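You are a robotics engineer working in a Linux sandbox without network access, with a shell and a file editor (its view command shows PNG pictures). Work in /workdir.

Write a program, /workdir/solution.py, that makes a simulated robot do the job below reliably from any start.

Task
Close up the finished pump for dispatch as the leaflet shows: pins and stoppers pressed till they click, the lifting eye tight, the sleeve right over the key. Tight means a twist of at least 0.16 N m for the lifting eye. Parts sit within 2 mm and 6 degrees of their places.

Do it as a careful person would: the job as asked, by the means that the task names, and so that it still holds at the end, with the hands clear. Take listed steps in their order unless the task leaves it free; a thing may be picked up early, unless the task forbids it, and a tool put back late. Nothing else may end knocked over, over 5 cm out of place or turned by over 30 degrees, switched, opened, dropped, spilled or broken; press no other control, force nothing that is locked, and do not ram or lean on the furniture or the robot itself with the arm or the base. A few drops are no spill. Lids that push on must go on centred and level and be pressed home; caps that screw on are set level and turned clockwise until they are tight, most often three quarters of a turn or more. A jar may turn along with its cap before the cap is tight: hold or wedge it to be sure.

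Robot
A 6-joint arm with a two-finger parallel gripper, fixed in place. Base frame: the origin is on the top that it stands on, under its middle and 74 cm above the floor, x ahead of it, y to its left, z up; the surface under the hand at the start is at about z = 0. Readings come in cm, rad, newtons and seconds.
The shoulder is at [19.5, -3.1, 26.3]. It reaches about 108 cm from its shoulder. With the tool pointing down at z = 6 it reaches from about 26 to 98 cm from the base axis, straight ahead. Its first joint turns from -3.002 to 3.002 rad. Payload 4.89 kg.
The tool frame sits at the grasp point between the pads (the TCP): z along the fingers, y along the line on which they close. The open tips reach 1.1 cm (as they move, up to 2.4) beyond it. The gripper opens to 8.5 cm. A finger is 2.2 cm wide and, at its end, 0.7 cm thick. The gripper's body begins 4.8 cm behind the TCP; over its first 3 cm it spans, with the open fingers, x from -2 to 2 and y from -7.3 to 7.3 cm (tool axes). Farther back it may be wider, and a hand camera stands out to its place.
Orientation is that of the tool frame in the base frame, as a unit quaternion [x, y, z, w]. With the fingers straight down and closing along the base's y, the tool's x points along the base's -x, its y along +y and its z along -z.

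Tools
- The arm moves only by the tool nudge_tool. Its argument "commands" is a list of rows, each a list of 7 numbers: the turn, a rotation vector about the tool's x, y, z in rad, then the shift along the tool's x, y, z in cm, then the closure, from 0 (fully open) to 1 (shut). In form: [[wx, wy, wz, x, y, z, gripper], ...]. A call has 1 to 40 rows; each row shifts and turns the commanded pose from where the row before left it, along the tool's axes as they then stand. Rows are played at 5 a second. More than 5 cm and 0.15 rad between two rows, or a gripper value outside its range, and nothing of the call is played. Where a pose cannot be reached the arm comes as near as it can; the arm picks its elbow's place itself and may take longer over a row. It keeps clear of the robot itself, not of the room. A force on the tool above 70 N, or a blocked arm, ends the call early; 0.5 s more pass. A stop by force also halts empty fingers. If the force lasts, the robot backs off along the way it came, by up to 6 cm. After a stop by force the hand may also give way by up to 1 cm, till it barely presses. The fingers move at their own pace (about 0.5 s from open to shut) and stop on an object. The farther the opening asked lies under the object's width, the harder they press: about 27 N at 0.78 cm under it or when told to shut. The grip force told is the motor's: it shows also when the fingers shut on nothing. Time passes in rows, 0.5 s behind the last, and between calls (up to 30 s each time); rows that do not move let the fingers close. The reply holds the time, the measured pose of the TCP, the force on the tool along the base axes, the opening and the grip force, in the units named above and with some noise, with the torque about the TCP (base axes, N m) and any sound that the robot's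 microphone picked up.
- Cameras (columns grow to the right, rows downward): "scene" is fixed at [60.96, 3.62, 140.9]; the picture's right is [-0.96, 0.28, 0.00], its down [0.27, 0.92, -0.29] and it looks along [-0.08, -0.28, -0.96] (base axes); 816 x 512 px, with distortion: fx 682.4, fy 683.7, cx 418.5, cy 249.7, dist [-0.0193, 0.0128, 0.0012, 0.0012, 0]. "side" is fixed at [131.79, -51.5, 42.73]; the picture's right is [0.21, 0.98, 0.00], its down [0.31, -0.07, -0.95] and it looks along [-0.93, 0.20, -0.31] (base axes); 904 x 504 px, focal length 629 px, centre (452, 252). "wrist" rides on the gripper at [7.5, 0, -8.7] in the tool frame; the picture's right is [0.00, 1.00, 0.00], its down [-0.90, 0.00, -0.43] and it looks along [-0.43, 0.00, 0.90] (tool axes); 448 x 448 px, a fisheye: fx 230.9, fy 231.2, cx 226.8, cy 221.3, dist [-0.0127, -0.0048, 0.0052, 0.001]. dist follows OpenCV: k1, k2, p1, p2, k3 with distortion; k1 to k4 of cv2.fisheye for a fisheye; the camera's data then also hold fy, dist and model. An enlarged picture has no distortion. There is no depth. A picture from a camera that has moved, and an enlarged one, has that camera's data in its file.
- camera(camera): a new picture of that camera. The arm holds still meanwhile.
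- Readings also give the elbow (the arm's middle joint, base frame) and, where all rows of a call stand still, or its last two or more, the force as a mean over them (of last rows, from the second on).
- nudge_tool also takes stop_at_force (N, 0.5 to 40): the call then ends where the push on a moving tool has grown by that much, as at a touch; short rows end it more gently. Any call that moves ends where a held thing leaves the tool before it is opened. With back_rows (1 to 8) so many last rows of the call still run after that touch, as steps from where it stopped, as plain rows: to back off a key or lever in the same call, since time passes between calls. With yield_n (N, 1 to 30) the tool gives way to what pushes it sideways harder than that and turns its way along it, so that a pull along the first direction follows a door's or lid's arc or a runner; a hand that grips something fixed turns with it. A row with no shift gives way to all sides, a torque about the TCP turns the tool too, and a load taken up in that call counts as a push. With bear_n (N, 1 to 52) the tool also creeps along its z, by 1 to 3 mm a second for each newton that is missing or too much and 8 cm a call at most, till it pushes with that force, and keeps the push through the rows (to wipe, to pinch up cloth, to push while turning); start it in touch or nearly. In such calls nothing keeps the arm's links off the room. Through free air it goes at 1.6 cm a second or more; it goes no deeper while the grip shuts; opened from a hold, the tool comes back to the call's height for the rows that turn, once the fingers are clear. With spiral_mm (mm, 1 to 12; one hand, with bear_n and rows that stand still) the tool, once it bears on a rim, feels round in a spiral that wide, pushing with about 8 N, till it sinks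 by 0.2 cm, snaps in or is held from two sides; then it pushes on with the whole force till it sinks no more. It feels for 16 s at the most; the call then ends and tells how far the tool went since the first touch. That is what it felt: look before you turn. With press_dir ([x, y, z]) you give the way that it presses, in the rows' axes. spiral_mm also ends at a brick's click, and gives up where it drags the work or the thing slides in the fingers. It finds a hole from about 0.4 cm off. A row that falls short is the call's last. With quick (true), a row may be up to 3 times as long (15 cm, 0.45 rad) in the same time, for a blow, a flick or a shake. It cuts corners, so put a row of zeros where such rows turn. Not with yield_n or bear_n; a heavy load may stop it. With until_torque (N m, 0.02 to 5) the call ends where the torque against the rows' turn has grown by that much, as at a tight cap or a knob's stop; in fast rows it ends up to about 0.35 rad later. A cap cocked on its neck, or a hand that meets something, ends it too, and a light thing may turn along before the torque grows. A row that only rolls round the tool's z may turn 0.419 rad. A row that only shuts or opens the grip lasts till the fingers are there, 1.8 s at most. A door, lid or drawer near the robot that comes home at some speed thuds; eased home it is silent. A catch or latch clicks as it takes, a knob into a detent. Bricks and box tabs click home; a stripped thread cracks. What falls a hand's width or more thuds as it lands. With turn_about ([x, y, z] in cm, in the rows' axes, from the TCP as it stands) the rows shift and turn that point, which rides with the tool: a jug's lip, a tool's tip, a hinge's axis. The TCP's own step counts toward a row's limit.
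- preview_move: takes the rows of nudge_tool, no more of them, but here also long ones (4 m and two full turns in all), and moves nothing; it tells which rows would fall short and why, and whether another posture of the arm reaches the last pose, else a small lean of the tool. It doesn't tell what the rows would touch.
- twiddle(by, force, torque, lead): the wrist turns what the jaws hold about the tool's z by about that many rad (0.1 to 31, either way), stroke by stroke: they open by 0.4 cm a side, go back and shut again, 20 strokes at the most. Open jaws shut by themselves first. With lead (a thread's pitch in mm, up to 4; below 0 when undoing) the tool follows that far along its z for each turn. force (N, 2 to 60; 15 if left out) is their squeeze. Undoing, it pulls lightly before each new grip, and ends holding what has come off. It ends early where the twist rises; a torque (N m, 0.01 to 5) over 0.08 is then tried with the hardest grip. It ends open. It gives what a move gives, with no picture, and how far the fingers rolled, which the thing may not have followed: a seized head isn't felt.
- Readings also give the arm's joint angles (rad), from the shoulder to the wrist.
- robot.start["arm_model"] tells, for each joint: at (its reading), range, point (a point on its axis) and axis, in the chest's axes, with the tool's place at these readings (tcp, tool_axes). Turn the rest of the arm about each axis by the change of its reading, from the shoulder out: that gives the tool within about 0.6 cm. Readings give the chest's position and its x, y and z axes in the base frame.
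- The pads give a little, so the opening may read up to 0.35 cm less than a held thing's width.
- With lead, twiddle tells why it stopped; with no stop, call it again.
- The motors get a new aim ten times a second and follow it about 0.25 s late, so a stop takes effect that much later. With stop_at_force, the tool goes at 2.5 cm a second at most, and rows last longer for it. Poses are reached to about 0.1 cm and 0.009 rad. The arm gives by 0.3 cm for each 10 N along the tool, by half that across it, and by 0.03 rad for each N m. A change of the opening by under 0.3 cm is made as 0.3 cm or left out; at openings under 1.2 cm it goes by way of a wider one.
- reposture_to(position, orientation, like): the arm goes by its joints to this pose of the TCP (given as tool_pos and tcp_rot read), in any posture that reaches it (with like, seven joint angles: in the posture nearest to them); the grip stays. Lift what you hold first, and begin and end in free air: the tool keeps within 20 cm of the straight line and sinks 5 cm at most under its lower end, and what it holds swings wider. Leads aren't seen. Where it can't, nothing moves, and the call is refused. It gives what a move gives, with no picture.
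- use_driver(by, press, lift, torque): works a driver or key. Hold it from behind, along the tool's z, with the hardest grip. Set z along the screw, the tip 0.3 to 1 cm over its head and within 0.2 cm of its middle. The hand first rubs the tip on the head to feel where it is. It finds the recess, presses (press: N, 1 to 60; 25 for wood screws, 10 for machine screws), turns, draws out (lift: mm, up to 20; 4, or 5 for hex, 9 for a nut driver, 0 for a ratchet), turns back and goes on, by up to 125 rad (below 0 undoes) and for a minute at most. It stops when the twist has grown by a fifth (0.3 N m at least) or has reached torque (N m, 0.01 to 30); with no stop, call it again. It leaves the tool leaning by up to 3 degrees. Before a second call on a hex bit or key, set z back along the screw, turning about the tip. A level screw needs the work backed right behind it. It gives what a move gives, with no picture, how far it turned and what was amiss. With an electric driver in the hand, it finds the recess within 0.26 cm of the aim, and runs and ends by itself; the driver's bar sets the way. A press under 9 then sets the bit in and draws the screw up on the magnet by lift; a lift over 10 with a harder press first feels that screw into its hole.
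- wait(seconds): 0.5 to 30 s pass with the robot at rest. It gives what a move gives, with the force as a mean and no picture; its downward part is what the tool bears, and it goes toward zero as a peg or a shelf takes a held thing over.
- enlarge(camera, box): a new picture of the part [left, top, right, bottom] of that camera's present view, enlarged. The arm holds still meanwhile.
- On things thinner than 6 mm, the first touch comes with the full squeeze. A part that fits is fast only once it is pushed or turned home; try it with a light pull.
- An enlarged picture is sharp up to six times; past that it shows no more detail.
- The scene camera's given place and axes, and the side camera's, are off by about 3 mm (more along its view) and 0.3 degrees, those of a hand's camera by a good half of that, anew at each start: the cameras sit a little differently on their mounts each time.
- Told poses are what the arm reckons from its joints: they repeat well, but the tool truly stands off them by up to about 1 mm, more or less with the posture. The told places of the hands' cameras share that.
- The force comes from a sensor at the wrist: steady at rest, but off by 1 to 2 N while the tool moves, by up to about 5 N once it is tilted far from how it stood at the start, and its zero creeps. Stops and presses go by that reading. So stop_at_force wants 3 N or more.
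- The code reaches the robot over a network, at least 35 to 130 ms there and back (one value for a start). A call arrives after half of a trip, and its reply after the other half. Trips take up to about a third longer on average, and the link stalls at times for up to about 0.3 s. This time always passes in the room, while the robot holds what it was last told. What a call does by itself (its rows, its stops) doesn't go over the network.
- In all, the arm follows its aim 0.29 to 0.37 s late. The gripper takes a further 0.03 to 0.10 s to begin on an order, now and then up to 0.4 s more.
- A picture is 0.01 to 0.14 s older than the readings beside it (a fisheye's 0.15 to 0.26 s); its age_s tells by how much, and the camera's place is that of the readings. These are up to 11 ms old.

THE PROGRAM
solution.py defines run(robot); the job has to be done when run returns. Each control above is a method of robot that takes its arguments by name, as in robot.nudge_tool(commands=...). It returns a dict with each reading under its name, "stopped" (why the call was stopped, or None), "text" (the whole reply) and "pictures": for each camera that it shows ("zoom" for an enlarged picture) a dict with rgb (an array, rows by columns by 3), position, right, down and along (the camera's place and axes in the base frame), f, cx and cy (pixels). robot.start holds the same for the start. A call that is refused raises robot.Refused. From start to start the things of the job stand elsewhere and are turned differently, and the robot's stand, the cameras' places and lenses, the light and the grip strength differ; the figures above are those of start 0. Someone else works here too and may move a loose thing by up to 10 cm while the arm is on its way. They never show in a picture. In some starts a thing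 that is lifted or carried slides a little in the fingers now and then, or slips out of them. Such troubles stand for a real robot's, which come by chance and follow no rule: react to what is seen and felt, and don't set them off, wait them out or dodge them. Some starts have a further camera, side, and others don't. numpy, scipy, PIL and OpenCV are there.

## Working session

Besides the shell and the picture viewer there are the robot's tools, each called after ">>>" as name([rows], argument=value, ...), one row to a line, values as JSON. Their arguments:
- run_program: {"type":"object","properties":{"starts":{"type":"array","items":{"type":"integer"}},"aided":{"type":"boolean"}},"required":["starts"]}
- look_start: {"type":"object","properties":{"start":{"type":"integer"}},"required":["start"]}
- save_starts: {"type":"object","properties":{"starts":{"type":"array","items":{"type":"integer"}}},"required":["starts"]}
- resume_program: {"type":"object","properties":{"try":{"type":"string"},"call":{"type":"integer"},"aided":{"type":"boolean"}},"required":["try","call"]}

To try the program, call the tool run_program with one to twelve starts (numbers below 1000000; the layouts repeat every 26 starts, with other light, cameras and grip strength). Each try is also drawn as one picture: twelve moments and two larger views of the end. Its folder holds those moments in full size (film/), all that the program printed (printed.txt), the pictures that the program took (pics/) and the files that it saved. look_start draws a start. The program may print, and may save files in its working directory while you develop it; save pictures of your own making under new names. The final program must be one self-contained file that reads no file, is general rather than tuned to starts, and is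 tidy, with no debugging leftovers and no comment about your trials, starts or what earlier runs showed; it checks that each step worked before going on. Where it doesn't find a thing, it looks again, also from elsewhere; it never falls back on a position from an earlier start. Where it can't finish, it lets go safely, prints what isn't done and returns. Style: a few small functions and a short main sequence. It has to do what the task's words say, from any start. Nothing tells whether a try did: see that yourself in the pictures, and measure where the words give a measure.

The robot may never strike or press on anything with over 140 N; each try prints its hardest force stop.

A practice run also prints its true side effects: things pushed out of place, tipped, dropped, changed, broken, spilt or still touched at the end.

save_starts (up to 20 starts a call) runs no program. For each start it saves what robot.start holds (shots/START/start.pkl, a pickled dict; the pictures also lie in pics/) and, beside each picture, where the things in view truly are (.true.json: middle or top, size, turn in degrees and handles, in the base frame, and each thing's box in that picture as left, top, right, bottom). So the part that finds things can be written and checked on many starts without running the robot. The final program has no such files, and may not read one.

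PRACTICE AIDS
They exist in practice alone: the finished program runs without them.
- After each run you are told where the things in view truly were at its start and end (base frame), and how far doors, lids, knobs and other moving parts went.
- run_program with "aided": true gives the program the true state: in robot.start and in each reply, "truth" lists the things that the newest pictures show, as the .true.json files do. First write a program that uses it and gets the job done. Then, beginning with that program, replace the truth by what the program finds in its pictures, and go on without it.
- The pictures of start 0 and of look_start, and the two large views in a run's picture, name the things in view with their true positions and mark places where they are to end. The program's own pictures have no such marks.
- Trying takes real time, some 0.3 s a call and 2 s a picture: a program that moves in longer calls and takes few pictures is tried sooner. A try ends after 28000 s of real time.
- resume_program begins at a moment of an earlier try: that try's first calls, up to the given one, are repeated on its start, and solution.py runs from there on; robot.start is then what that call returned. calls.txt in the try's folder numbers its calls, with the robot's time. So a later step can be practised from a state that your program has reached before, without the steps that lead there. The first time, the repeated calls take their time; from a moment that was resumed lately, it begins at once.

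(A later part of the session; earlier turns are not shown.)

View /workdir/v/a.png

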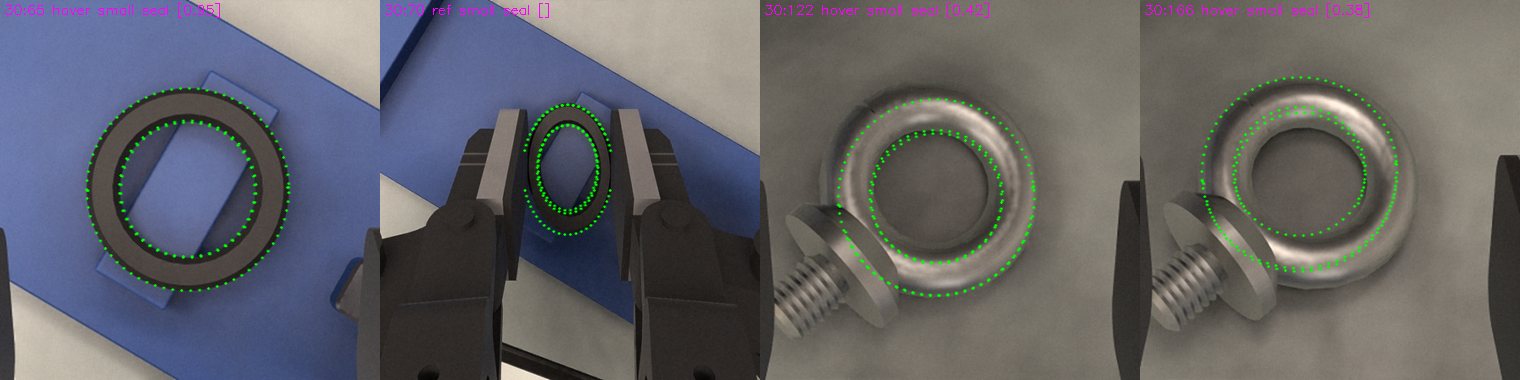

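```bash
cd /workdir && ls && wc -l src/* && cat build.sh && cat src/a_geometry.py src/b_models.py
```

```text
__pycache__
build.sh
cal12.pkl
cal6.pkl
cl.py
cv.py
dev.py
dims.py
ed.py
ef.py
fix.pkl
lay.pkl
lay.py
leaf12.pkl
lg.py
mk.py
old
pics
q.py
runs
sh.py
shots
solution.py
sq.py
src
start0
t1.py
t10.py
t11.py
t12.py
t2.py
t3.py
t4.py
t5.py
t6.py
t7.py
t8.py
t9.py
tools.py
v
vw.py
x
zs.py
  168 src/a_geometry.py
   93 src/b_models.py
  226 src/c_vision.py
  187 src/d_body.py
  108 src/e_arm.py
  134 src/f_parts.py
  149 src/g_plan.py
  238 src/h_find.py
  370 src/i_skills.py
 1673 total
#!/bin/bash
# build.sh [extra files]: concatenates the modules (and development extras) into solution.py
cd /workdir; cat src/[a-w]_*.py "$@" > solution.py; python -m py_compile solution.py && wc -l solution.py
"""Closes up the pump as its leaflet shows: seals, covers, pins, stoppers, eye, key and sleeve.

Things are found by fitting their outlines to pictures.  Grasps and paths are chosen against a
model of the bench and of the arm, and each part is set in by feel and then looked at.
Lengths are in cm, angles in rad and forces in N.  A pose is a 4 x 4 matrix.
"""
import itertools
import math
from dataclasses import dataclass, field

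import cv2
import numpy as np
from numpy.linalg import inv, norm
from scipy.optimize import least_squares
from scipy.sparse.csgraph import shortest_path
from scipy.spatial.transform import Rotation

X, Y, Z = np.eye(3)
PI = math.pi


class Setback(Exception):
    """A step did not work; the message tells how."""


# ---------------------------------------------------------------- geometry

def pose(place=(0, 0, 0), turn=(0, 0, 0)):
    result = np.eye(4)
    result[:3, :3] = cv2.Rodrigues(np.array(turn, float))[0]
    result[:3, 3] = place
    return result


def frame(x, z, place):
    """The pose at place with these x and z axes."""
    return np.vstack([np.column_stack([x, np.cross(z, x), z, place]), [0, 0, 0, 1]])


def spins(count):
    """So many poses, evenly turned about z."""
    return np.array([pose(turn=2 * PI * i / count * Z) for i in range(count)])


def apply(poses, points):
    return points @ poses[..., :3, :3].swapaxes(-1, -2) + poses[..., None, :3, 3]


def unit(vectors):
    return vectors / (norm(vectors, axis=-1, keepdims=True) + 1e-12)


def turn_between(a, b):
    """The rotation vector from pose a to pose b, in a's axes."""
    return Rotation.from_matrix(a[:3, :3].T @ b[:3, :3]).as_rotvec()


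def grid(reach, step):
    """Level offsets within a disc."""
    ticks = step * np.arange(-(reach // step), reach // step + 1)
    return np.array([(x, y, 0) for x in ticks for y in ticks if math.hypot(x, y) <= reach])


def loop(half_x, half_y, corner, z):
    """A closed line round a rectangle with rounded corners."""
    angles = np.arange(4)[:, None] * PI / 2 + np.linspace(0, PI / 2, 13)
    x = np.array([[1], [-1], [-1], [1]]) * (half_x - corner) + corner * np.cos(angles)
    y = np.array([[1], [1], [-1], [-1]]) * (half_y - corner) + corner * np.sin(angles)
    points = np.column_stack([x.ravel(), y.ravel(), np.full(x.size, z)])
    return np.vstack([points, points[:1]])


def circle(radius, z, x=0.0, y=0.0):
    return loop(radius, radius, radius, z) + (x, y, 0)


@dataclass
class Block:
    """A rectangle with rounded corners, drawn out along the z of its frame."""
    half_x: float
    half_y: float
    corner: float
    bottom: float
    top: float
    at: np.ndarray = field(default_factory=pose)
    bore: float = 0.0
    bevel: float = 0.0

    def distance(self, points):
        local = apply(inv(self.at), points)
        x = abs(local[:, 0]) - self.half_x + self.corner
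        y = abs(local[:, 1]) - self.half_y + self.corner
        across = np.hypot(x.clip(0), y.clip(0)) + np.maximum(x, y).clip(None, 0) - self.corner
        if self.bore:
            across = np.maximum(across, self.bore - np.hypot(local[:, 0], local[:, 1]))
        along = np.maximum(self.bottom - local[:, 2], local[:, 2] - self.top)
        return np.hypot(across.clip(0), along.clip(0)) + np.maximum(across, along).clip(None, 0)

    def lines(self):
        """The block's rims, and its upright edges as tubes: (points, tube radius) for each."""
        a, b, r, cut = self.half_x, self.half_y, self.corner, self.bevel
        rims = [loop(a, b, r, self.bottom + cut), loop(a, b, r, self.top - cut)]
        if cut:
            rims += [loop(a - cut, b - cut, max(r - cut, 0), z) for z in (self.bottom, self.top)]
        if self.bore:
            rims += [circle(self.bore, z) for z in (self.bottom + cut, self.top - cut)]
        corners = sorted({(i * (a - r), j * (b - r)) for i in (-1, 1) for j in (-1, 1)})
        tubes = [np.array([(x, y, self.bottom + cut), (x, y, self.top - cut)]) for x, y in corners]
        return [(apply(self.at, p), 0) for p in rims] + [(apply(self.at, p), r) for p in tubes]


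def rod(radius, bottom, top, **more):
    return Block(radius, radius, radius, bottom, top, **more)


class Shape:
    """Solid blocks and the lines that show in a picture; grain is the size of a telling detail."""

    def __init__(self, grain, drawn=(), plain=(), lines=(), tubes=()):
        self.grain, self.blocks = grain, [*drawn, *plain]
        corners = np.vstack([points for block in self.blocks for points, _ in block.lines()])
        self.centre = (corners.min(0) + corners.max(0)) / 2
        self.radius = norm(corners - self.centre, axis=1).max()
        self.corners = corners
        self.skin = corners[np.unique(corners // (self.radius / 3), axis=0, return_index=True)[1]]
        strokes = [line for block in drawn for line in block.lines()]
        strokes += [(np.array(line, float), 0) for line in lines] + list(tubes)
        self.marks = np.vstack([np.empty((0, 7)), *(self.marks_along(*s) for s in strokes)])

    def marks_along(self, points, radius):
        """Evenly spaced rows of place, direction and signed tube radius along a line."""
        run = np.r_[0, np.cumsum(norm(np.diff(points, axis=0), axis=1))]
        count = max(1, round(run[-1] / min(0.35, 1.5 * self.grain)))
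        stops = (np.arange(count) + 0.5) * run[-1] / count
        before, after = (np.column_stack([np.interp(stops + step, run, c) for c in points.T])
                         for step in (-0.04, 0.04))
        marks = np.hstack([(before + after) / 2, unit(after - before)])
        return np.vstack([np.c_[marks, np.full(count, r)] for r in sorted({radius, -radius})])


@dataclass(eq=False)
class Thing:
    """A shape at a pose."""
    name: str
    shape: Shape
    pose: np.ndarray

    @property
    def centre(self):
        return apply(self.pose, self.shape.centre[None])[0]

    def at(self, new_pose):
        return Thing(self.name, self.shape, new_pose)


def distances(things, points, limit):
    """How far each point is from the nearest thing, up to limit; negative inside."""
    flat = points.reshape(-1, 3)
    result = np.full(len(flat), float(limit))
    low, high = flat.min(0, initial=np.inf), flat.max(0, initial=-np.inf)
    for thing in things:
        centre, reach = thing.centre, thing.shape.radius + limit
        if norm(centre - centre.clip(low, high)) < reach:
            near = np.flatnonzero(((flat - centre) ** 2).sum(1) < reach ** 2)
            local = (flat[near] - thing.pose[:3, 3]) @ thing.pose[:3, :3]
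            for block in thing.shape.blocks:
                result[near] = np.minimum(result[near], block.distance(local))
    return result.reshape(points.shape[:-1])


# ---------------------------------------------------------------- the things of the job
# A part's frame lies in the face on which it is seated, with z pointing out of its seat.

TOP = 13.2                                            # the pump's upper faces
KEYWAY, SMALL_PORT, BOSS, LARGE_PORT, VENTS = -13.25, -4.85, 0.75, 7.15, 13.55    # along its x
LARGE_HOLES = [(x, y) for x in (-1.8, 1.8) for y in (-3.5, 3.5)]
SMALL_HOLES = [(0, -2.9), (0, 2.9)]
PIN_HOLES = ([(LARGE_PORT + x, y) for x, y in LARGE_HOLES]
             + [(SMALL_PORT + x, y) for x, y in SMALL_HOLES])
STOPPER_HOLES = [(VENTS, -2.1), (VENTS, 2.1)]
RACK_HOLES = [(x, y) for x in (-5.7, -1.9, 1.9) for y in (-2, 2)]
AXLE = pose(6.2 * Z, PI / 2 * Y)                      # z runs along the shaft
EYE_RING = pose(2.2 * Z, PI / 2 * Y)
BOARD = pose(-9.65 * Y, math.radians(62) * X)         # the leaflet's leaning face


def pump_shape():
    large, small, boss, vents = (pose(x * X) for x in (LARGE_PORT, SMALL_PORT, BOSS, VENTS))
    discs = [(2, -10.92), (3.98, -9.85), (5.78, -9.37), (5.78, -8.35)]
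    return Shape(
        0.35,
        drawn=[rod(1.5, -15.82, -10.9, at=AXLE, bevel=0.1)],
        plain=[rod(1.95, -10.9, -9.9, at=AXLE), rod(3.9, -9.9, -9.3, at=AXLE),
               rod(5.75, -9.35, -8.3, at=AXLE), rod(5.3, -8.3, 15.8, at=AXLE),
               Block(2.95, 4.74, 0.8, 7, TOP, large, bore=2.5), rod(1.52, 9, TOP, at=boss),
               Block(2.35, 4.04, 0.8, 7, TOP, small, bore=1.8),
               Block(1.35, 3.55, 0.8, 9, TOP - 0.1, vents),
               *(Block(1.5, 5.9, 0, 0, 2, pose(x * X)) for x in (-6.5, 11))],
        lines=[apply(large, loop(2.95, 4.74, 0.8, TOP)), apply(small, loop(2.35, 4.04, 0.8, TOP)),
               apply(vents, loop(1.35, 3.55, 0.8, TOP - 0.1)), loop(2.05, 0.55, 0, 7.6) + KEYWAY * X,
               circle(2.5, TOP, LARGE_PORT), circle(1.78, TOP - 0.5, LARGE_PORT),
               circle(1.8, TOP, SMALL_PORT), circle(1.08, TOP - 0.5, SMALL_PORT),
               circle(1.52, TOP, BOSS), circle(0.49, TOP, BOSS),
               *(circle(0.44, TOP, *hole) for hole in PIN_HOLES),
               *(circle(0.68, TOP - 0.1, *hole) for hole in STOPPER_HOLES),
               *(apply(AXLE, circle(*disc)) for disc in discs)])


def leaflet_shape():
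    rows = [[(-20, v, 0), (20, v, 0)] for v in (1, 14.2, 27.3)]
    columns = [[(u, 1, 0), (u, 27.3, 0)] for u in range(-20, 21, 8)]
    return Shape(0.45, plain=[Block(21, 15, 0, -1, 0, BOARD @ pose(15 * Y)),
                              Block(21, 3, 0, 0, 18, pose(7 * Y))],
                 lines=[apply(BOARD, np.array(line)) for line in rows + columns])


def seal_shape(radius, squashed=1.0):
    return Shape(0.1, [rod(radius, 0.05, 0.42, bore=radius - 0.55, at=np.diag([1, squashed, 1, 1]))])


def cover_shape(half_x, half_y, spigot, holes):
    return Shape(0.15, [Block(half_x, half_y, 0.8, 0, 0.5, bevel=0.07), rod(1, 0.35, 2.1, bevel=0.15)],
                 [rod(spigot, -0.8, 0)], [circle(0.43, 0.43, *hole) for hole in holes])


def plug_shape(head, high, shank, long):
    """A head on a shank, each given by its radius and length, and bevelled at its free end."""
    return Shape(0.08, [rod(head, 0, high - 0.15)],
                 [rod(head - 0.13, 0, high), rod(shank, 0.15 - long, 0), rod(shank - 0.13, -long, 0)],
                 [circle(head - 0.13, high), circle(shank - 0.13, -long)],
                 [(np.outer([0.15 - long, 0], Z), shank)])


def sleeve_shape():
    corners = 2.706 * spins(16)[1::2, :3, 0]
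    rims = [np.vstack([corners, corners[:1]]) + z * Z for z in (0.1, 6.2)]
    return Shape(0.15, plain=[Block(2.5, 1.035, 0, 0, 6.3, at) for at in spins(8)[:4]],
                 lines=[*rims, *([c + 0.1 * Z, c + 6.2 * Z] for c in corners), circle(2.2, 0)])


MOUTH = Shape(0.15, plain=[rod(2.2, 0, 0.1)], lines=[circle(2.2, 0)])       # the sleeve's open end
SHAPES = {
    'pump': pump_shape(),
    'leaflet': leaflet_shape(),
    'rest': Shape(0.2, [Block(8.5, 3, 0.2, 0, 0.35), Block(0.75, 2.7, 0, 0, 1.35, pose(-5.2 * X)),
                        Block(0.7, 2, 0, 0, 1.35, pose(1.2 * X)),
                        Block(1.4, 0.45, 0, 0, 1.35, pose(6.2 * X))]),
    'rack': Shape(0.2, [Block(7.7, 3.8, 0.2, 0, 2.1)],
                  lines=[circle(0.44, 2.1, *hole) for hole in [*RACK_HOLES, (5.7, 0)]]),
    'large seal': seal_shape(2.4),
    'small seal': seal_shape(1.7),
    'large cover': cover_shape(2.8, 4.6, 1.7, LARGE_HOLES),
    'small cover': cover_shape(2.2, 3.9, 1.0, SMALL_HOLES),
    'pin': plug_shape(0.7, 1.2, 0.375, 1.6),
    'stopper': plug_shape(0.98, 1.4, 0.64, 0.8),
    'eye': Shape(0.1, [rod(0.5, -1.3, 0), rod(1.2, 0, 0.3)],
                 [rod(1.8, -0.3, 0.3, at=EYE_RING, bore=1.15)],
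                 tubes=[(apply(EYE_RING, circle(1.46, 0)), 0.44)]),
    'key': Shape(0.1, [Block(2, 0.5, 0.2, 0, 0.9, bevel=0.05)]),
    'sleeve': sleeve_shape(),
}
```

```bash
cd /workdir && cat src/c_vision.py
```

```text
# ---------------------------------------------------------------- fitting outlines to pictures

def blurred(numbers, blur):
    real, imag = (cv2.GaussianBlur(np.float32(p), (0, 0), blur) for p in (numbers.real, numbers.imag))
    return real + 1j * imag


class Picture:
    """An undistorted picture and its camera's pose (x to the right, y down, z ahead)."""

    def __init__(self, shot, camera_pose, screens=()):
        self.pose, self.focal, self.middle = camera_pose, shot['f'], np.array([shot['cx'], shot['cy']])
        self.rgb = shot['rgb'].astype(np.float32)
        self.smooth, self.size = cv2.GaussianBlur(self.rgb, (0, 0), 0.8), np.array(self.rgb.shape[1::-1])
        self.screens = list(screens)                  # parts of the robot that hide things
        self.fields = {}

    @property
    def eye(self):
        return self.pose[:3, 3]

    def project(self, points):
        local = (points - self.eye) @ self.pose[:3, :3]
        return self.middle + self.focal * local[..., :2] / local[..., 2:].clip(1e-3)

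    def shows(self, points, border=3):
        pixels = self.project(points)
        return ((pixels > border) & (pixels < self.size - border)).all(-1)

    def place_of(self, pixels, height):
        """The points at this height that these pixels show."""
        rays = np.c_[(pixels - self.middle) / self.focal, np.ones(len(pixels))] @ self.pose[:3, :3].T
        return self.eye + rays * (height - self.eye[2]) / rays[:, 2:].clip(None, -1e-3)

    def pixels_per_cm(self, place):
        return self.focal / max((place - self.eye) @ self.pose[:3, 2], 1)

    def blueness(self, points):
        column, row = self.project(points).clip(0, self.size - 1).astype(int).T
        red, _, blue = np.log(self.smooth[row, column] + 10).T
        return np.median(blue - red)

    def hidden(self, points, things):
        """Which points lie behind the things or behind the robot's own parts."""
        steps = np.r_[0.1 * 1.45 ** np.arange(8), np.arange(2, 24, 0.7)]
        rays = points[:, None] + unit(self.eye - points)[:, None] * steps[:, None]
        return distances([*things, *self.screens], rays, 0).min(1) < -0.02

    def edge_field(self, blur):
        """For each pixel the edge's direction as a doubled angle, near length 1 where it is clear."""
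        blur = 0.8 * 1.2 ** max(0, round(math.log(blur / 0.8, 1.2)))
        if blur not in self.fields:
            smooth = cv2.GaussianBlur(np.log(self.rgb + 20), (0, 0), blur)
            slope = cv2.Sobel(smooth, -1, 1, 0) + 1j * cv2.Sobel(smooth, -1, 0, 1)
            doubled = blurred((slope ** 2).sum(2), 0.6 * blur) * (blur / 8) ** 2
            faint = max(0.012 ** 2, 4 * np.median(abs(doubled[::4, ::4])))
            self.fields[blur] = np.pad((doubled / (abs(doubled) + faint))[1:-1, 1:-1], 1)
        return self.fields[blur]


def outline(things, picture, screens=(), most=1000):
    """The visible bits of the things' outlines, each as two points close together."""
    bits = []
    for thing in things:
        marks = thing.shape.marks[::1 + len(thing.shape.marks) // most]
        points, along = apply(thing.pose, marks[:, :3]), marks[:, 3:6] @ thing.pose[:3, :3].T
        points += marks[:, 6:] * unit(np.cross(along, picture.eye - points))
        bits.append(np.stack([points - 0.01 * along, points + 0.01 * along], 1))
    bits = np.concatenate(bits)
    return bits[~picture.hidden(bits.mean(1), [*things, *screens])]


def shown(bits, picture):
    return bits[picture.shows(bits[:, 0])]


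def normals_of(pixel_pairs):
    """Each bit's normal in the picture, and how much it counts, foreshortened as it is."""
    along = pixel_pairs[:, 1] - pixel_pairs[:, 0]
    lengths = norm(along, axis=1)
    return unit(along[:, ::-1] * (-1, 1)), lengths / lengths.max(initial=1e-9)


def agreement(bits, picture, edges, offsets=np.zeros((1, 3))):
    """How well the outline, moved by each offset, follows the edges, taking its weakest direction."""
    normals, weights = normals_of(picture.project(bits))
    pixels = picture.project(bits[:, 0] + offsets[:, None]).clip(0, picture.size - 1).astype(int)
    follows = (edges[pixels[..., 1], pixels[..., 0]] * (normals @ (1, -1j)) ** 2).real
    shares = weights[:, None] * (0.05 + (normals @ spins(12)[:6, :2, 0].T) ** 2)
    return (follows @ shares / (shares.sum(0) + 1)).min(1)


def search(guesses, picture, offsets, blur, screens=()):
    """Of these alike things, each moved by any of the offsets, the one that fits best."""
    edges, best = picture.edge_field(blur * picture.pixels_per_cm(guesses[0].centre)), (-1, guesses[0])
    for guess in guesses:
        scores = agreement(outline([guess], picture, screens, 200), picture, edges, offsets)
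        if scores.max() > best[0]:
            best = scores.max(), guess.at(pose(offsets[scores.argmax()]) @ guess.pose)
    return best[1]


def nearest_edges(picture, pixel_pairs, reach):
    """For each bit of outline the clearest edge within reach pixels: place, normal and weight."""
    middles, (normals, weights) = pixel_pairs.mean(1), normals_of(pixel_pairs)
    steps = np.arange(-reach - 1, reach + 1.01, 0.5)
    path = (middles[:, None] + steps[:, None] * normals[:, None] - 0.5).astype(np.float32)
    colours = cv2.remap(picture.smooth, path, None, cv2.INTER_LINEAR, borderMode=cv2.BORDER_REPLICATE)
    slope = norm(colours[:, 2:] - colours[:, :-2], axis=2)
    left, here, right, steps = slope[:, :-2], slope[:, 1:-1], slope[:, 2:], steps[2:-2]
    peaks = (here >= left) * (here >= right) * here
    best = np.arange(len(peaks)), (peaks * np.exp(-0.7 * (steps / reach) ** 2)).argmax(1)
    between = (left - right)[best] / (2 * (left - 2 * here + right)[best] - 1e-6)
    offsets = steps[best[1]] + 0.5 * between.clip(-1, 1)
    return middles + offsets[:, None] * normals, normals, weights * ((peaks[best] - 2) / 8).clip(0, 1)


def align(things, pictures, pivot, slack, reach, screens=()):
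    """The motion that fits the things, as one body, to the pictures, from up to reach away.

    slack holds the likely errors: shift and turn in the pivot's axes.
    """
    basis = np.diag(slack)[np.array(slack) > 0]
    views = [(p, shown(outline(things, p, screens), p)) for p in pictures]
    views = [(p, bits) for p, bits in views if len(bits) > 5]

    def motion(amounts):
        return pivot @ pose(*np.split(amounts @ basis, 2)) @ inv(pivot)

    def drawn(amounts):
        return [picture.project(apply(motion(amounts), bits)) for picture, bits in views]

    amounts = np.zeros(len(basis))
    first = reach * pictures[0].pixels_per_cm(pivot[:3, 3])
    for pixels in np.geomspace(max(first, 2), 2, 6) if views else ():
        found = [nearest_edges(p, pairs, pixels) for (p, _), pairs in zip(views, drawn(amounts))]
        places, normals, weights = map(np.concatenate, zip(*found))
        weights *= min(1, 12 * len(views) / (weights.sum() + 1e-9))        # their errors go together
        trials = amounts + np.vstack([0 * amounts, 0.01 * np.eye(len(basis))])
        misses = np.array([((np.concatenate(drawn(t)).mean(1) - places) * normals).sum(1) for t in trials])
        slopes, change = (misses[1:] - misses[0]) / 0.01, 0 * amounts
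        for sharpness in range(2, 10):
            left = (misses[0] + change @ slopes) / max(0.7, pixels / sharpness)
            weighted = slopes * weights / (1 + left ** 2) ** 2
            change = -np.linalg.solve(weighted @ slopes.T + np.eye(len(basis)),
                                      weighted @ misses[0] + amounts)
        amounts = amounts + change
    return motion(amounts)


def match(thing, picture, screens=()):
    """How surely the picture shows the thing just where it is taken to be: 0 to 1."""
    blur = 0.4 * thing.shape.grain * picture.pixels_per_cm(thing.centre)
    bits, unscreened = (shown(outline([thing], picture, hiding), picture) for hiding in (screens, ()))
    seen = min(1, 1.6 * len(bits) / (len(unscreened) + 1))
    return seen * agreement(bits, picture, picture.edge_field(blur))[0]


def refined(thing, picture, pivot, slack, reach, screens=()):
    """The thing, aligned with the picture: (match, thing)."""
    thing = thing.at(align([thing], [picture], pivot, slack, reach, screens) @ thing.pose)
    return match(thing, picture, screens), thing


def surest(sightings):
    return max(sightings, key=lambda sighting: sighting[0])


def best_of(guesses, picture, reach, screens=()):
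    """The best of these guesses, slid and turned on its support to fit the picture: (match, thing)."""
    fits, grain = [], guesses[0].shape.grain
    for blur in (grain, 0.4 * grain):
        thing = search(guesses, picture, grid(reach, 2 * blur), blur, screens)
        slack = [3 * grain, 3 * grain, 0.01, 0, 0, 0.15]
        fits.append(refined(thing, picture, pose(thing.centre), slack, 3 * blur, screens))
        guesses, reach = [fits[0][1]], 4 * grain
        if fits[0][0] < 0.15:
            break
    return surest(fits)


# ---------------------------------------------------------------- where to try an outline

def tinted(hue, spread):
    """A cue for this hue (0 is red, blue a quarter turn on), against the bench's grey."""
    def cue(picture, scale):
        logs = np.log(cv2.blur(picture.rgb, (3, 3)) + 10)
        red, green, blue = np.moveaxis(logs - np.percentile(logs[::4, ::4], 70, axis=(0, 1)), 2, 0)
        tint = red - green + 1j * (blue - green)
        return (abs(tint) > 0.3) & (abs(np.angle(tint * np.exp(-1j * hue))) < spread)
    return cue


def speck(sign, contrast, level):
    """A cue for what is narrow, and lighter (sign 1) or darker (-1) than the bench round it."""
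    def cue(picture, scale):
        logs = np.log(cv2.GaussianBlur(picture.rgb[..., 0], (0, 0), 0.1 * scale) + 10)
        logs = sign * (logs - np.percentile(logs[::4, ::4], 60))
        disc = cv2.getStructuringElement(cv2.MORPH_ELLIPSE, (int(1.2 * scale) * 2 + 1,) * 2)
        return (cv2.morphologyEx(logs, cv2.MORPH_TOPHAT, disc) > contrast) & (logs > level)
    return cue


RED, ORANGE, YELLOW, BLUE = tinted(0, 0.35), tinted(-0.72, 0.3), tinted(-1.4, 0.35), tinted(2, 0.5)
PALE, DARK = speck(1, 0.08, -0.2), speck(-1, 0.25, 0.2)


def detailed(picture, scale):
    """A cue for where edges of several directions lie close together."""
    edges = picture.edge_field(1)
    return 2 * (cv2.GaussianBlur(abs(edges), (0, 0), 4) - abs(blurred(edges, 4)))


def spots(picture, shape, cue, height):
    """Places where the cue suggests a thing of this shape's size, the likeliest first."""
    scale = picture.pixels_per_cm(picture.place_of(picture.size[None] / 2, height)[0])
    shrink = max(1, shape.radius * scale / 10)
    signs = cv2.resize(np.float32(cue(picture, scale)), None, fx=1 / shrink, fy=1 / shrink,
                       interpolation=cv2.INTER_AREA)
    signs, pixels = cv2.GaussianBlur(signs, (0, 0), 4), []
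    while signs.max() > 0.2:
        pixels.append(cv2.minMaxLoc(signs)[3])
        cv2.circle(signs, pixels[-1], 9, 0, -1)
    return picture.place_of((np.reshape(pixels, (-1, 2)) + 0.5) * shrink, height)
```

```bash
cd /workdir && cat src/d_body.py src/e_arm.py
```

```text
# ---------------------------------------------------------------- the robot's body

SHOULDER = np.array([6.0, 0.0, 26.3])
UPPER_ARM, FOREARM, SIDESTEP, WRIST, HAND = 42.5, 39.2, 13.4, 10.0, 24.2
JOINT_RANGE = np.array([[-2.9, -1.6, 0.16, -1.1, 0.35, -3.0], [2.9, 1.9, 2.8, 4.7, 2.79, 3.0]])
BRUSH = 0.35                      # how far a finger may nudge a neighbour aside, if it must
HAND_CAMERA = frame(Y, unit(np.array([-0.43, 0, 0.903])), (7.5, 0, -8.7))
STAND = Thing('stand', Shape(1, plain=[Block(13.75, 17, 0, 6.5, 10, pose((0.75, -4.5, 0))),
                                       rod(11, 0, 10), rod(2.5, 10, 120, at=pose((-10, -16.5, 0)))]),
              pose())


def links(angles):
    """For rows of joint angles: tool poses, the arm's left, and its elbow, knuckle and wrist."""
    q = angles.T[:, :, None]
    out = np.cos(q[0]) * X + np.sin(q[0]) * Y
    left = np.cross(Z, out)

    def lean(angle):
        return np.sin(angle) * out + np.cos(angle) * Z

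    elbow = SHOULDER + UPPER_ARM * lean(q[1])
    knuckle = elbow + FOREARM * lean(q[1] + q[2])
    pitch = q[1] + q[2] - q[3]
    ahead = lean(pitch + PI / 2)
    wrist = knuckle + SIDESTEP * left + WRIST * ahead
    z = np.cos(q[4]) * left - np.sin(q[4]) * lean(pitch)
    x = -np.cos(q[5]) * ahead - np.sin(q[5]) * np.cross(z, ahead)
    tool = np.tile(np.eye(4), (len(z), 1, 1))
    tool[:, :3] = np.stack([x, np.cross(z, x), z, wrist + HAND * z], 2)
    return tool, left, elbow, knuckle, wrist


@np.errstate(invalid='ignore')
def joints(tool):
    """Joint angles for tool poses, in the posture with the elbow up; NaN where out of reach."""
    tool = np.reshape(tool, (-1, 4, 4))
    x, z = tool[:, :3, 0], tool[:, :3, 2]
    wrist = tool[:, :3, 3] - HAND * z - SHOULDER
    base = np.arctan2(wrist[:, 1], wrist[:, 0]) - np.arcsin(SIDESTEP / norm(wrist[:, :2], axis=1))
    out = np.outer(np.cos(base), X) + np.outer(np.sin(base), Y)
    pitch = np.arctan2(-(z * out).sum(1), -z[:, 2])
    ahead = np.cos(pitch)[:, None] * out - np.outer(np.sin(pitch), Z)
    knuckle = wrist - WRIST * ahead
    far, high = (knuckle * out).sum(1), knuckle[:, 2]
    elbow = np.arccos((far ** 2 + high ** 2 - UPPER_ARM ** 2 - FOREARM ** 2) / (2 * UPPER_ARM * FOREARM))
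    shoulder = np.arctan2(far, high) - np.angle(UPPER_ARM + FOREARM * np.exp(1j * elbow))
    sway = np.arccos((z * np.cross(Z, out)).sum(1))
    roll = np.arctan2(-(x * np.cross(z, ahead)).sum(1), -(x * ahead).sum(1))
    return np.column_stack([base, shoulder, elbow, shoulder + elbow - pitch, sway, roll])


def tip_reach(opening):
    """How far the fingertips reach beyond the tool point."""
    return 1.1 + 5.71 * (math.sqrt(1 - (opening / 11.42 - 0.1028) ** 2) - 0.7668)


def hand_balls(opening, held=None):
    """Balls (x, y, z, radius) that cover the hand, and what it holds, in the tool's frame."""
    tip, shut, inner = tip_reach(max(opening - 1, 0)), 1 - opening / 8.5, opening / 2
    knuckle = np.array([6.2 - 0.7 * shut ** 2, 2.35 * shut - 8.75])
    finger = [(x * (0.8 if y > 1 else 1.1), inner + y, tip - back, 0) for x in (-1, -0.33, 0.33, 1)
              for y, back in ((0, 0), (0.7, 0), (1.35, 0.4), (0, 1), (0.6, 0.8), (1.35, 1.3), (0, 2), (1.35, 2.3))]
    finger += [(x, *yz, 1.0) for x in (-0.6, 0.6)
               for yz in np.linspace((inner + 2.5, tip - 5.1), knuckle, 4)]
    finger += [(x, *yz, 0.9) for x in (-1.2, 1.2)
               for yz in np.linspace((inner + 0.8, tip - 4.4), (1.5, -7.7), 3)]
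    finger += [(0, 2, -6.8, 2.2), (-4.2, 0.5, -8.6, 1.9), (-4.2, 0.5, -11, 1.9)]
    body = [(8.2, 0, -9.5, 2.4), (5.5, 0, -11, 2), *((0, 0, -back, 4.4) for back in range(11, 29, 3))]
    load = [(*point, 0.2) for point in apply(held.pose, held.shape.skin)] if held else []
    return np.array([*finger, *(np.array(finger) * (1, -1, 1, 1)), *body, *load])


def fingers(tool, opening):
    """The two fingers as a thing that hides what is behind it."""
    tip = tip_reach(opening)
    blocks = [Block(half_x, thick, 0, tip - 6, tip - back, pose(side * (opening / 2 + thick) * Y))
              for half_x, thick, back in ((1.2, 0.7, -0.05), (2, 1.6, 3.5)) for side in (-1, 1)]
    return Thing('fingers', Shape(1, plain=blocks), tool)


def rod_distances(points, start, end):
    """From points (pose, ball, 3) to one line for each pose."""
    way, offsets = (end - start)[:, None], points - np.reshape(start, (-1, 1, 3))
    share = ((offsets * way).sum(2) / (way ** 2).sum(2)).clip(0, 1)
    return norm(offsets - share[..., None] * way, axis=2)


def gaps(angles, hand, things):
    """For each row of joint angles, each ball's gap to the things, to the bench and to the arm."""
    tool, left, elbow, knuckle, wrist = links(angles)
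    bend, side = knuckle + SIDESTEP * left, 13.8 * left
    outer = np.concatenate([np.linspace(knuckle - left, bend + left, 5, axis=1),
                            np.linspace(bend, wrist, 3, axis=1)[:, 1:]], 1)
    inner = np.concatenate([np.linspace(elbow, knuckle, 9, axis=1)[:, :-1],
                            np.linspace(elbow, SHOULDER + 0 * side, 7, axis=1)[:, :-2] + side[:, None]], 1)
    balls = np.concatenate([apply(tool, hand[:, :3]), outer, inner], 1)
    radii = np.r_[hand[:, 3], [5] * 7, [6] * 13]
    bulky = np.flatnonzero(radii[:-13] > 0.5)
    to_arm = [rod_distances(balls[:, bulky], start, end) - radius for start, end, radius in (
        (SHOULDER - 16 * Z, SHOULDER + 0 * side, 9), (SHOULDER, SHOULDER + 1.09 * side, 9),
        (SHOULDER + side, elbow + side, 7.5))]
    to_forearm = rod_distances(balls[:, bulky], elbow, knuckle) - 6 + 99 * (bulky >= len(hand))
    housings = 1.8 * (np.arange(len(radii)) >= len(hand))
    return (distances(things, balls, 10) - radii - housings, balls[..., 2] - radii,
            np.min([*to_arm, to_forearm], 0) - radii[bulky])


def crowding(tools, hand, things):
    """For each tool pose, how awkward it is for the arm; infinite where it can't be taken."""
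    angles = joints(tools)
    spare = np.minimum(angles - JOINT_RANGE[0], JOINT_RANGE[1] - angles)
    fit = np.flatnonzero((spare > 0).all(1))
    cost = np.full(len(angles), np.inf)
    if len(fit):
        to_things, to_bench, to_arm = gaps(angles[fit], hand, things)
        bulk = np.r_[hand[:, 3].clip(0, 1), np.ones(to_things.shape[1] - len(hand))]
        nearest = np.minimum(to_things, to_bench)
        clear = (nearest > -BRUSH * (bulk == 0)).all(1) & (to_arm.min(1) > 0)
        cost[fit] = np.where(clear, 0, np.inf) + (
            np.exp(-to_things.clip(0) / 0.35) @ bulk ** 0.5 + np.exp(-to_bench.clip(0) / 0.35) @ bulk
            + 20 * (0.08 - nearest.min(1)).clip(0)
            + 3 * np.exp(-to_arm.min(1).clip(0) / 1.5) + np.exp(-spare[fit] / 0.12).sum(1))
    return cost.reshape(np.shape(tools)[:-2])


# ---------------------------------------------------------------- paths

def raised(tool, up, back=0.0):
    return pose(up * Z) @ tool @ pose(-back * Z)


def sweep(start, end):
    """Joint angles from start to end, about a row of commands apart."""
    tools = links(np.linspace(start, end, 9))[0]
    steps = [max(norm(b[:3, 3] - a[:3, 3]) / 4.4, norm(turn_between(a, b)) / 0.135)
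             for a, b in zip(tools, tools[1:])]
    return np.linspace(start, end, math.ceil(8 * max(steps)) + 2)


def stopovers(start, goal):
    """Joint angles through which a path may lead: above and behind its ends, and high up."""
    ends = joints([start, goal])
    between = links(np.linspace(*ends, 5))[0]
    tools = [raised(tool, up, back) for tool in (start, goal)
             for up, back in ((4, 0), (0, 6), (9, 0), (9, 9), (16, 0), (0, 16), (28, 0))]
    tools += [raised(tool, up) for tool in between[1:4] for up in (7, 14, 24)]
    aloft = [(q[0], shoulder, 1.65 - shoulder, 1.65, PI / 2, q[5])
             for q in np.linspace(*ends, 3) for shoulder in (0.0, 0.3)]
    angles = np.vstack([joints(tools), aloft])
    return np.vstack([ends, angles[((angles > JOINT_RANGE[0]) & (angles < JOINT_RANGE[1])).all(1)]])


def clear_order(nodes, hand, things, needed):
    """The shortest chain of joint angles from the first node to the second that keeps these gaps."""
    lengths = 0.1 + norm((nodes[:, None] - nodes) * (1.3, 1.5, 1, 0.6, 0.6, 0.3), axis=2)
    checked = set()
    while (before := shortest_path(lengths, indices=0, return_predecessors=True)[1])[1] >= 0:
        order = [1]
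        while order[0]:
            order.insert(0, before[order[0]])
        unchecked = set(zip(order, order[1:])) - checked
        if not unchecked:
            return nodes[order]
        for a, b in unchecked:
            angles = np.linspace(nodes[a], nodes[b], 2 * len(sweep(nodes[a], nodes[b])))
            if all(gap.min() > least for gap, least in zip(gaps(angles, hand, things), needed)):
                checked.add((a, b))
            else:
                lengths[a, b] = lengths[b, a] = 0
    return None


def route(start, goal, hand, things):
    """Tool poses that lead from start to goal clear of everything."""
    nodes = stopovers(start, goal)
    if np.isnan(nodes).any():
        raise Setback('a place is out of reach')
    spare = np.column_stack([gap.min(1) for gap in gaps(nodes, hand, things)])
    for wanted in ((1.6, 5, 2), (0.6, 1, 0.5)):       # gaps to things, to the bench and to the arm
        needed = np.minimum(wanted, spare[:2].min(0) - 0.15)
        chain = clear_order(nodes[(spare > needed).all(1)], hand, things, needed)
        if chain is not None:
            return [tool for a, b in zip(chain, chain[1:]) for tool in links(sweep(a, b))[0]]
    raise Setback('there is no clear way')


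# ---------------------------------------------------------------- working the robot

GIVE = 0.03                       # how far the arm gives for each newton


class Arm:
    """The robot's controls, with its last readings and the corrections for its cameras."""

    def __init__(self, robot):
        self.robot, self.closure = robot, 0.0
        self.held = self.hold = None                  # a part in the tool's frame, and how it is held
        self.mount_error, self.scene_error, self.clicks = pose(), pose(), 0
        self.note(robot.start)
        self.aim = self.pose                          # the commanded pose

    def note(self, reply):
        self.pose = pose(reply['tool_pos'], Rotation.from_quat(reply['tcp_rot']).as_rotvec())
        self.force, self.torque = np.array(reply.get('mean force', reply['ft_force'])), np.array(reply['torque'])  #DEV
        self.opening, self.squeeze = reply['gripper_width'], reply['gripper_force']
        self.stopped, self.text = reply.get('stopped'), reply.get('text', '')
        self.clicks += 'snap' in self.text or 'click' in self.text
        for line in self.text.split('\n'):  #DEV
            if line.startswith('heard') and 'snap' not in line or 'left the tool' in line: note('HEARD', line[:90])  #DEV

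    def is_holding(self):
        if self.held is None:
            return False
        if not self.hold.soft:
            return abs(self.opening - self.hold.width) < 0.45
        for _ in range(3):                            # a ring's push is faint, and may be missed once
            if self.squeeze > 0.35:
                return True
            self.send([np.zeros(6)])
        return False

    def send(self, rows, **options):
        commands = [[*map(float, row), self.closure] for row in rows]
        self.note(self.robot.nudge_tool(commands=commands, **options))

    def play(self, tools, step=4.6, **options):
        """Goes through these poses; returns whether it got through them all."""
        rows, here = [], frame(self.aim[:3, 0], self.aim[:3, 2], self.pose[:3, 3])
        for tool in tools:
            turn, shift = turn_between(here, tool), tool[:3, 3] - here[:3, 3]
            count = max(1, math.ceil(max(norm(turn) / 0.145, norm(shift) / step)))
            rows += [[*turn / count, *shift @ (here @ pose(turn=turn * i / count))[:3, :3] / count]
                     for i in range(count)]
            self.aim = here = tool
        for first in range(0, len(rows), 39):
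            self.send([*rows[first:first + 39], np.zeros(6)], **options)
            if self.stopped or 'out of reach' in self.text:
                self.aim = self.pose
                return False
        return True

    def move(self, *tools):
        if not self.play(tools):
            raise Setback(f'the arm was stopped: {self.stopped or "out of reach"}')

    def settle(self, tool):
        """Goes to this pose, and corrects once if it is missed."""
        self.move(tool)
        if norm(tool[:3, 3] - self.pose[:3, 3]) > 0.04:
            self.move(tool)

    def travel(self, goal, things):
        self.move(*route(self.pose, goal, hand_balls(self.opening, self.held), things))

    def feel(self, goal, force, step=0.1):
        """Goes straight on until the push has grown by force; returns how far it is from the goal."""
        way = unit(goal[:3, 3] - self.pose[:3, 3])
        self.play([goal], step, stop_at_force=force)
        return (goal[:3, 3] - self.pose[:3, 3]) @ way

    def bear(self, way, force, rows, **options):
        """Keeps pushing in this direction for so many rows."""
        press_dir = [*map(float, way @ self.pose[:3, :3])]
        self.send(np.zeros((rows, 6)), bear_n=force, press_dir=press_dir, **options)
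        self.aim = self.pose

    def grip(self, opening):
        self.closure = float(np.clip(1 - opening / 8.5, 0, 1))
        self.send([np.zeros(6)])

    def enlarge(self, camera, middle, half_height):
        size = np.array(self.robot.start['pictures'][camera]['rgb'].shape[1::-1])
        half = size / 2 * np.clip(2 * half_height / size[1], 1 / 6, 1)
        middle = np.clip(middle, half, size - half)
        box = [*map(float, middle - half), *map(float, middle + half)]
        shot = self.robot.enlarge(camera=camera, box=box)['pictures']['zoom']
        return shot, frame(shot['right'], shot['along'], shot['position'])

    def scene_picture(self, place=np.zeros(3), reach=1000):
        """A picture from the scene camera of what lies within reach of place."""
        lens = self.robot.start['pictures']['scene']
        whole = Picture(lens, self.scene_error @ frame(lens['right'], lens['along'], lens['position']))
        shot, told = self.enlarge('scene', whole.project(place), reach * whole.pixels_per_cm(place))
        return Picture(shot, self.scene_error @ told)

    def hand_picture(self, place, reach):
        """A picture from the hand's camera of what lies within reach of place."""
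        lens = self.robot.start['pictures']['wrist']
        way = apply(inv(self.pose @ HAND_CAMERA), place[None])[0]
        middle = (lens['cx'], lens['cy']) + lens['f'] * unit(way[:2]) * math.acos(unit(way)[2])
        shot, told = self.enlarge('wrist', middle, lens['f'] * min(0.8, math.atan(reach / norm(way))))
        return Picture(shot, told @ self.mount_error, [fingers(self.pose, self.opening)])
```

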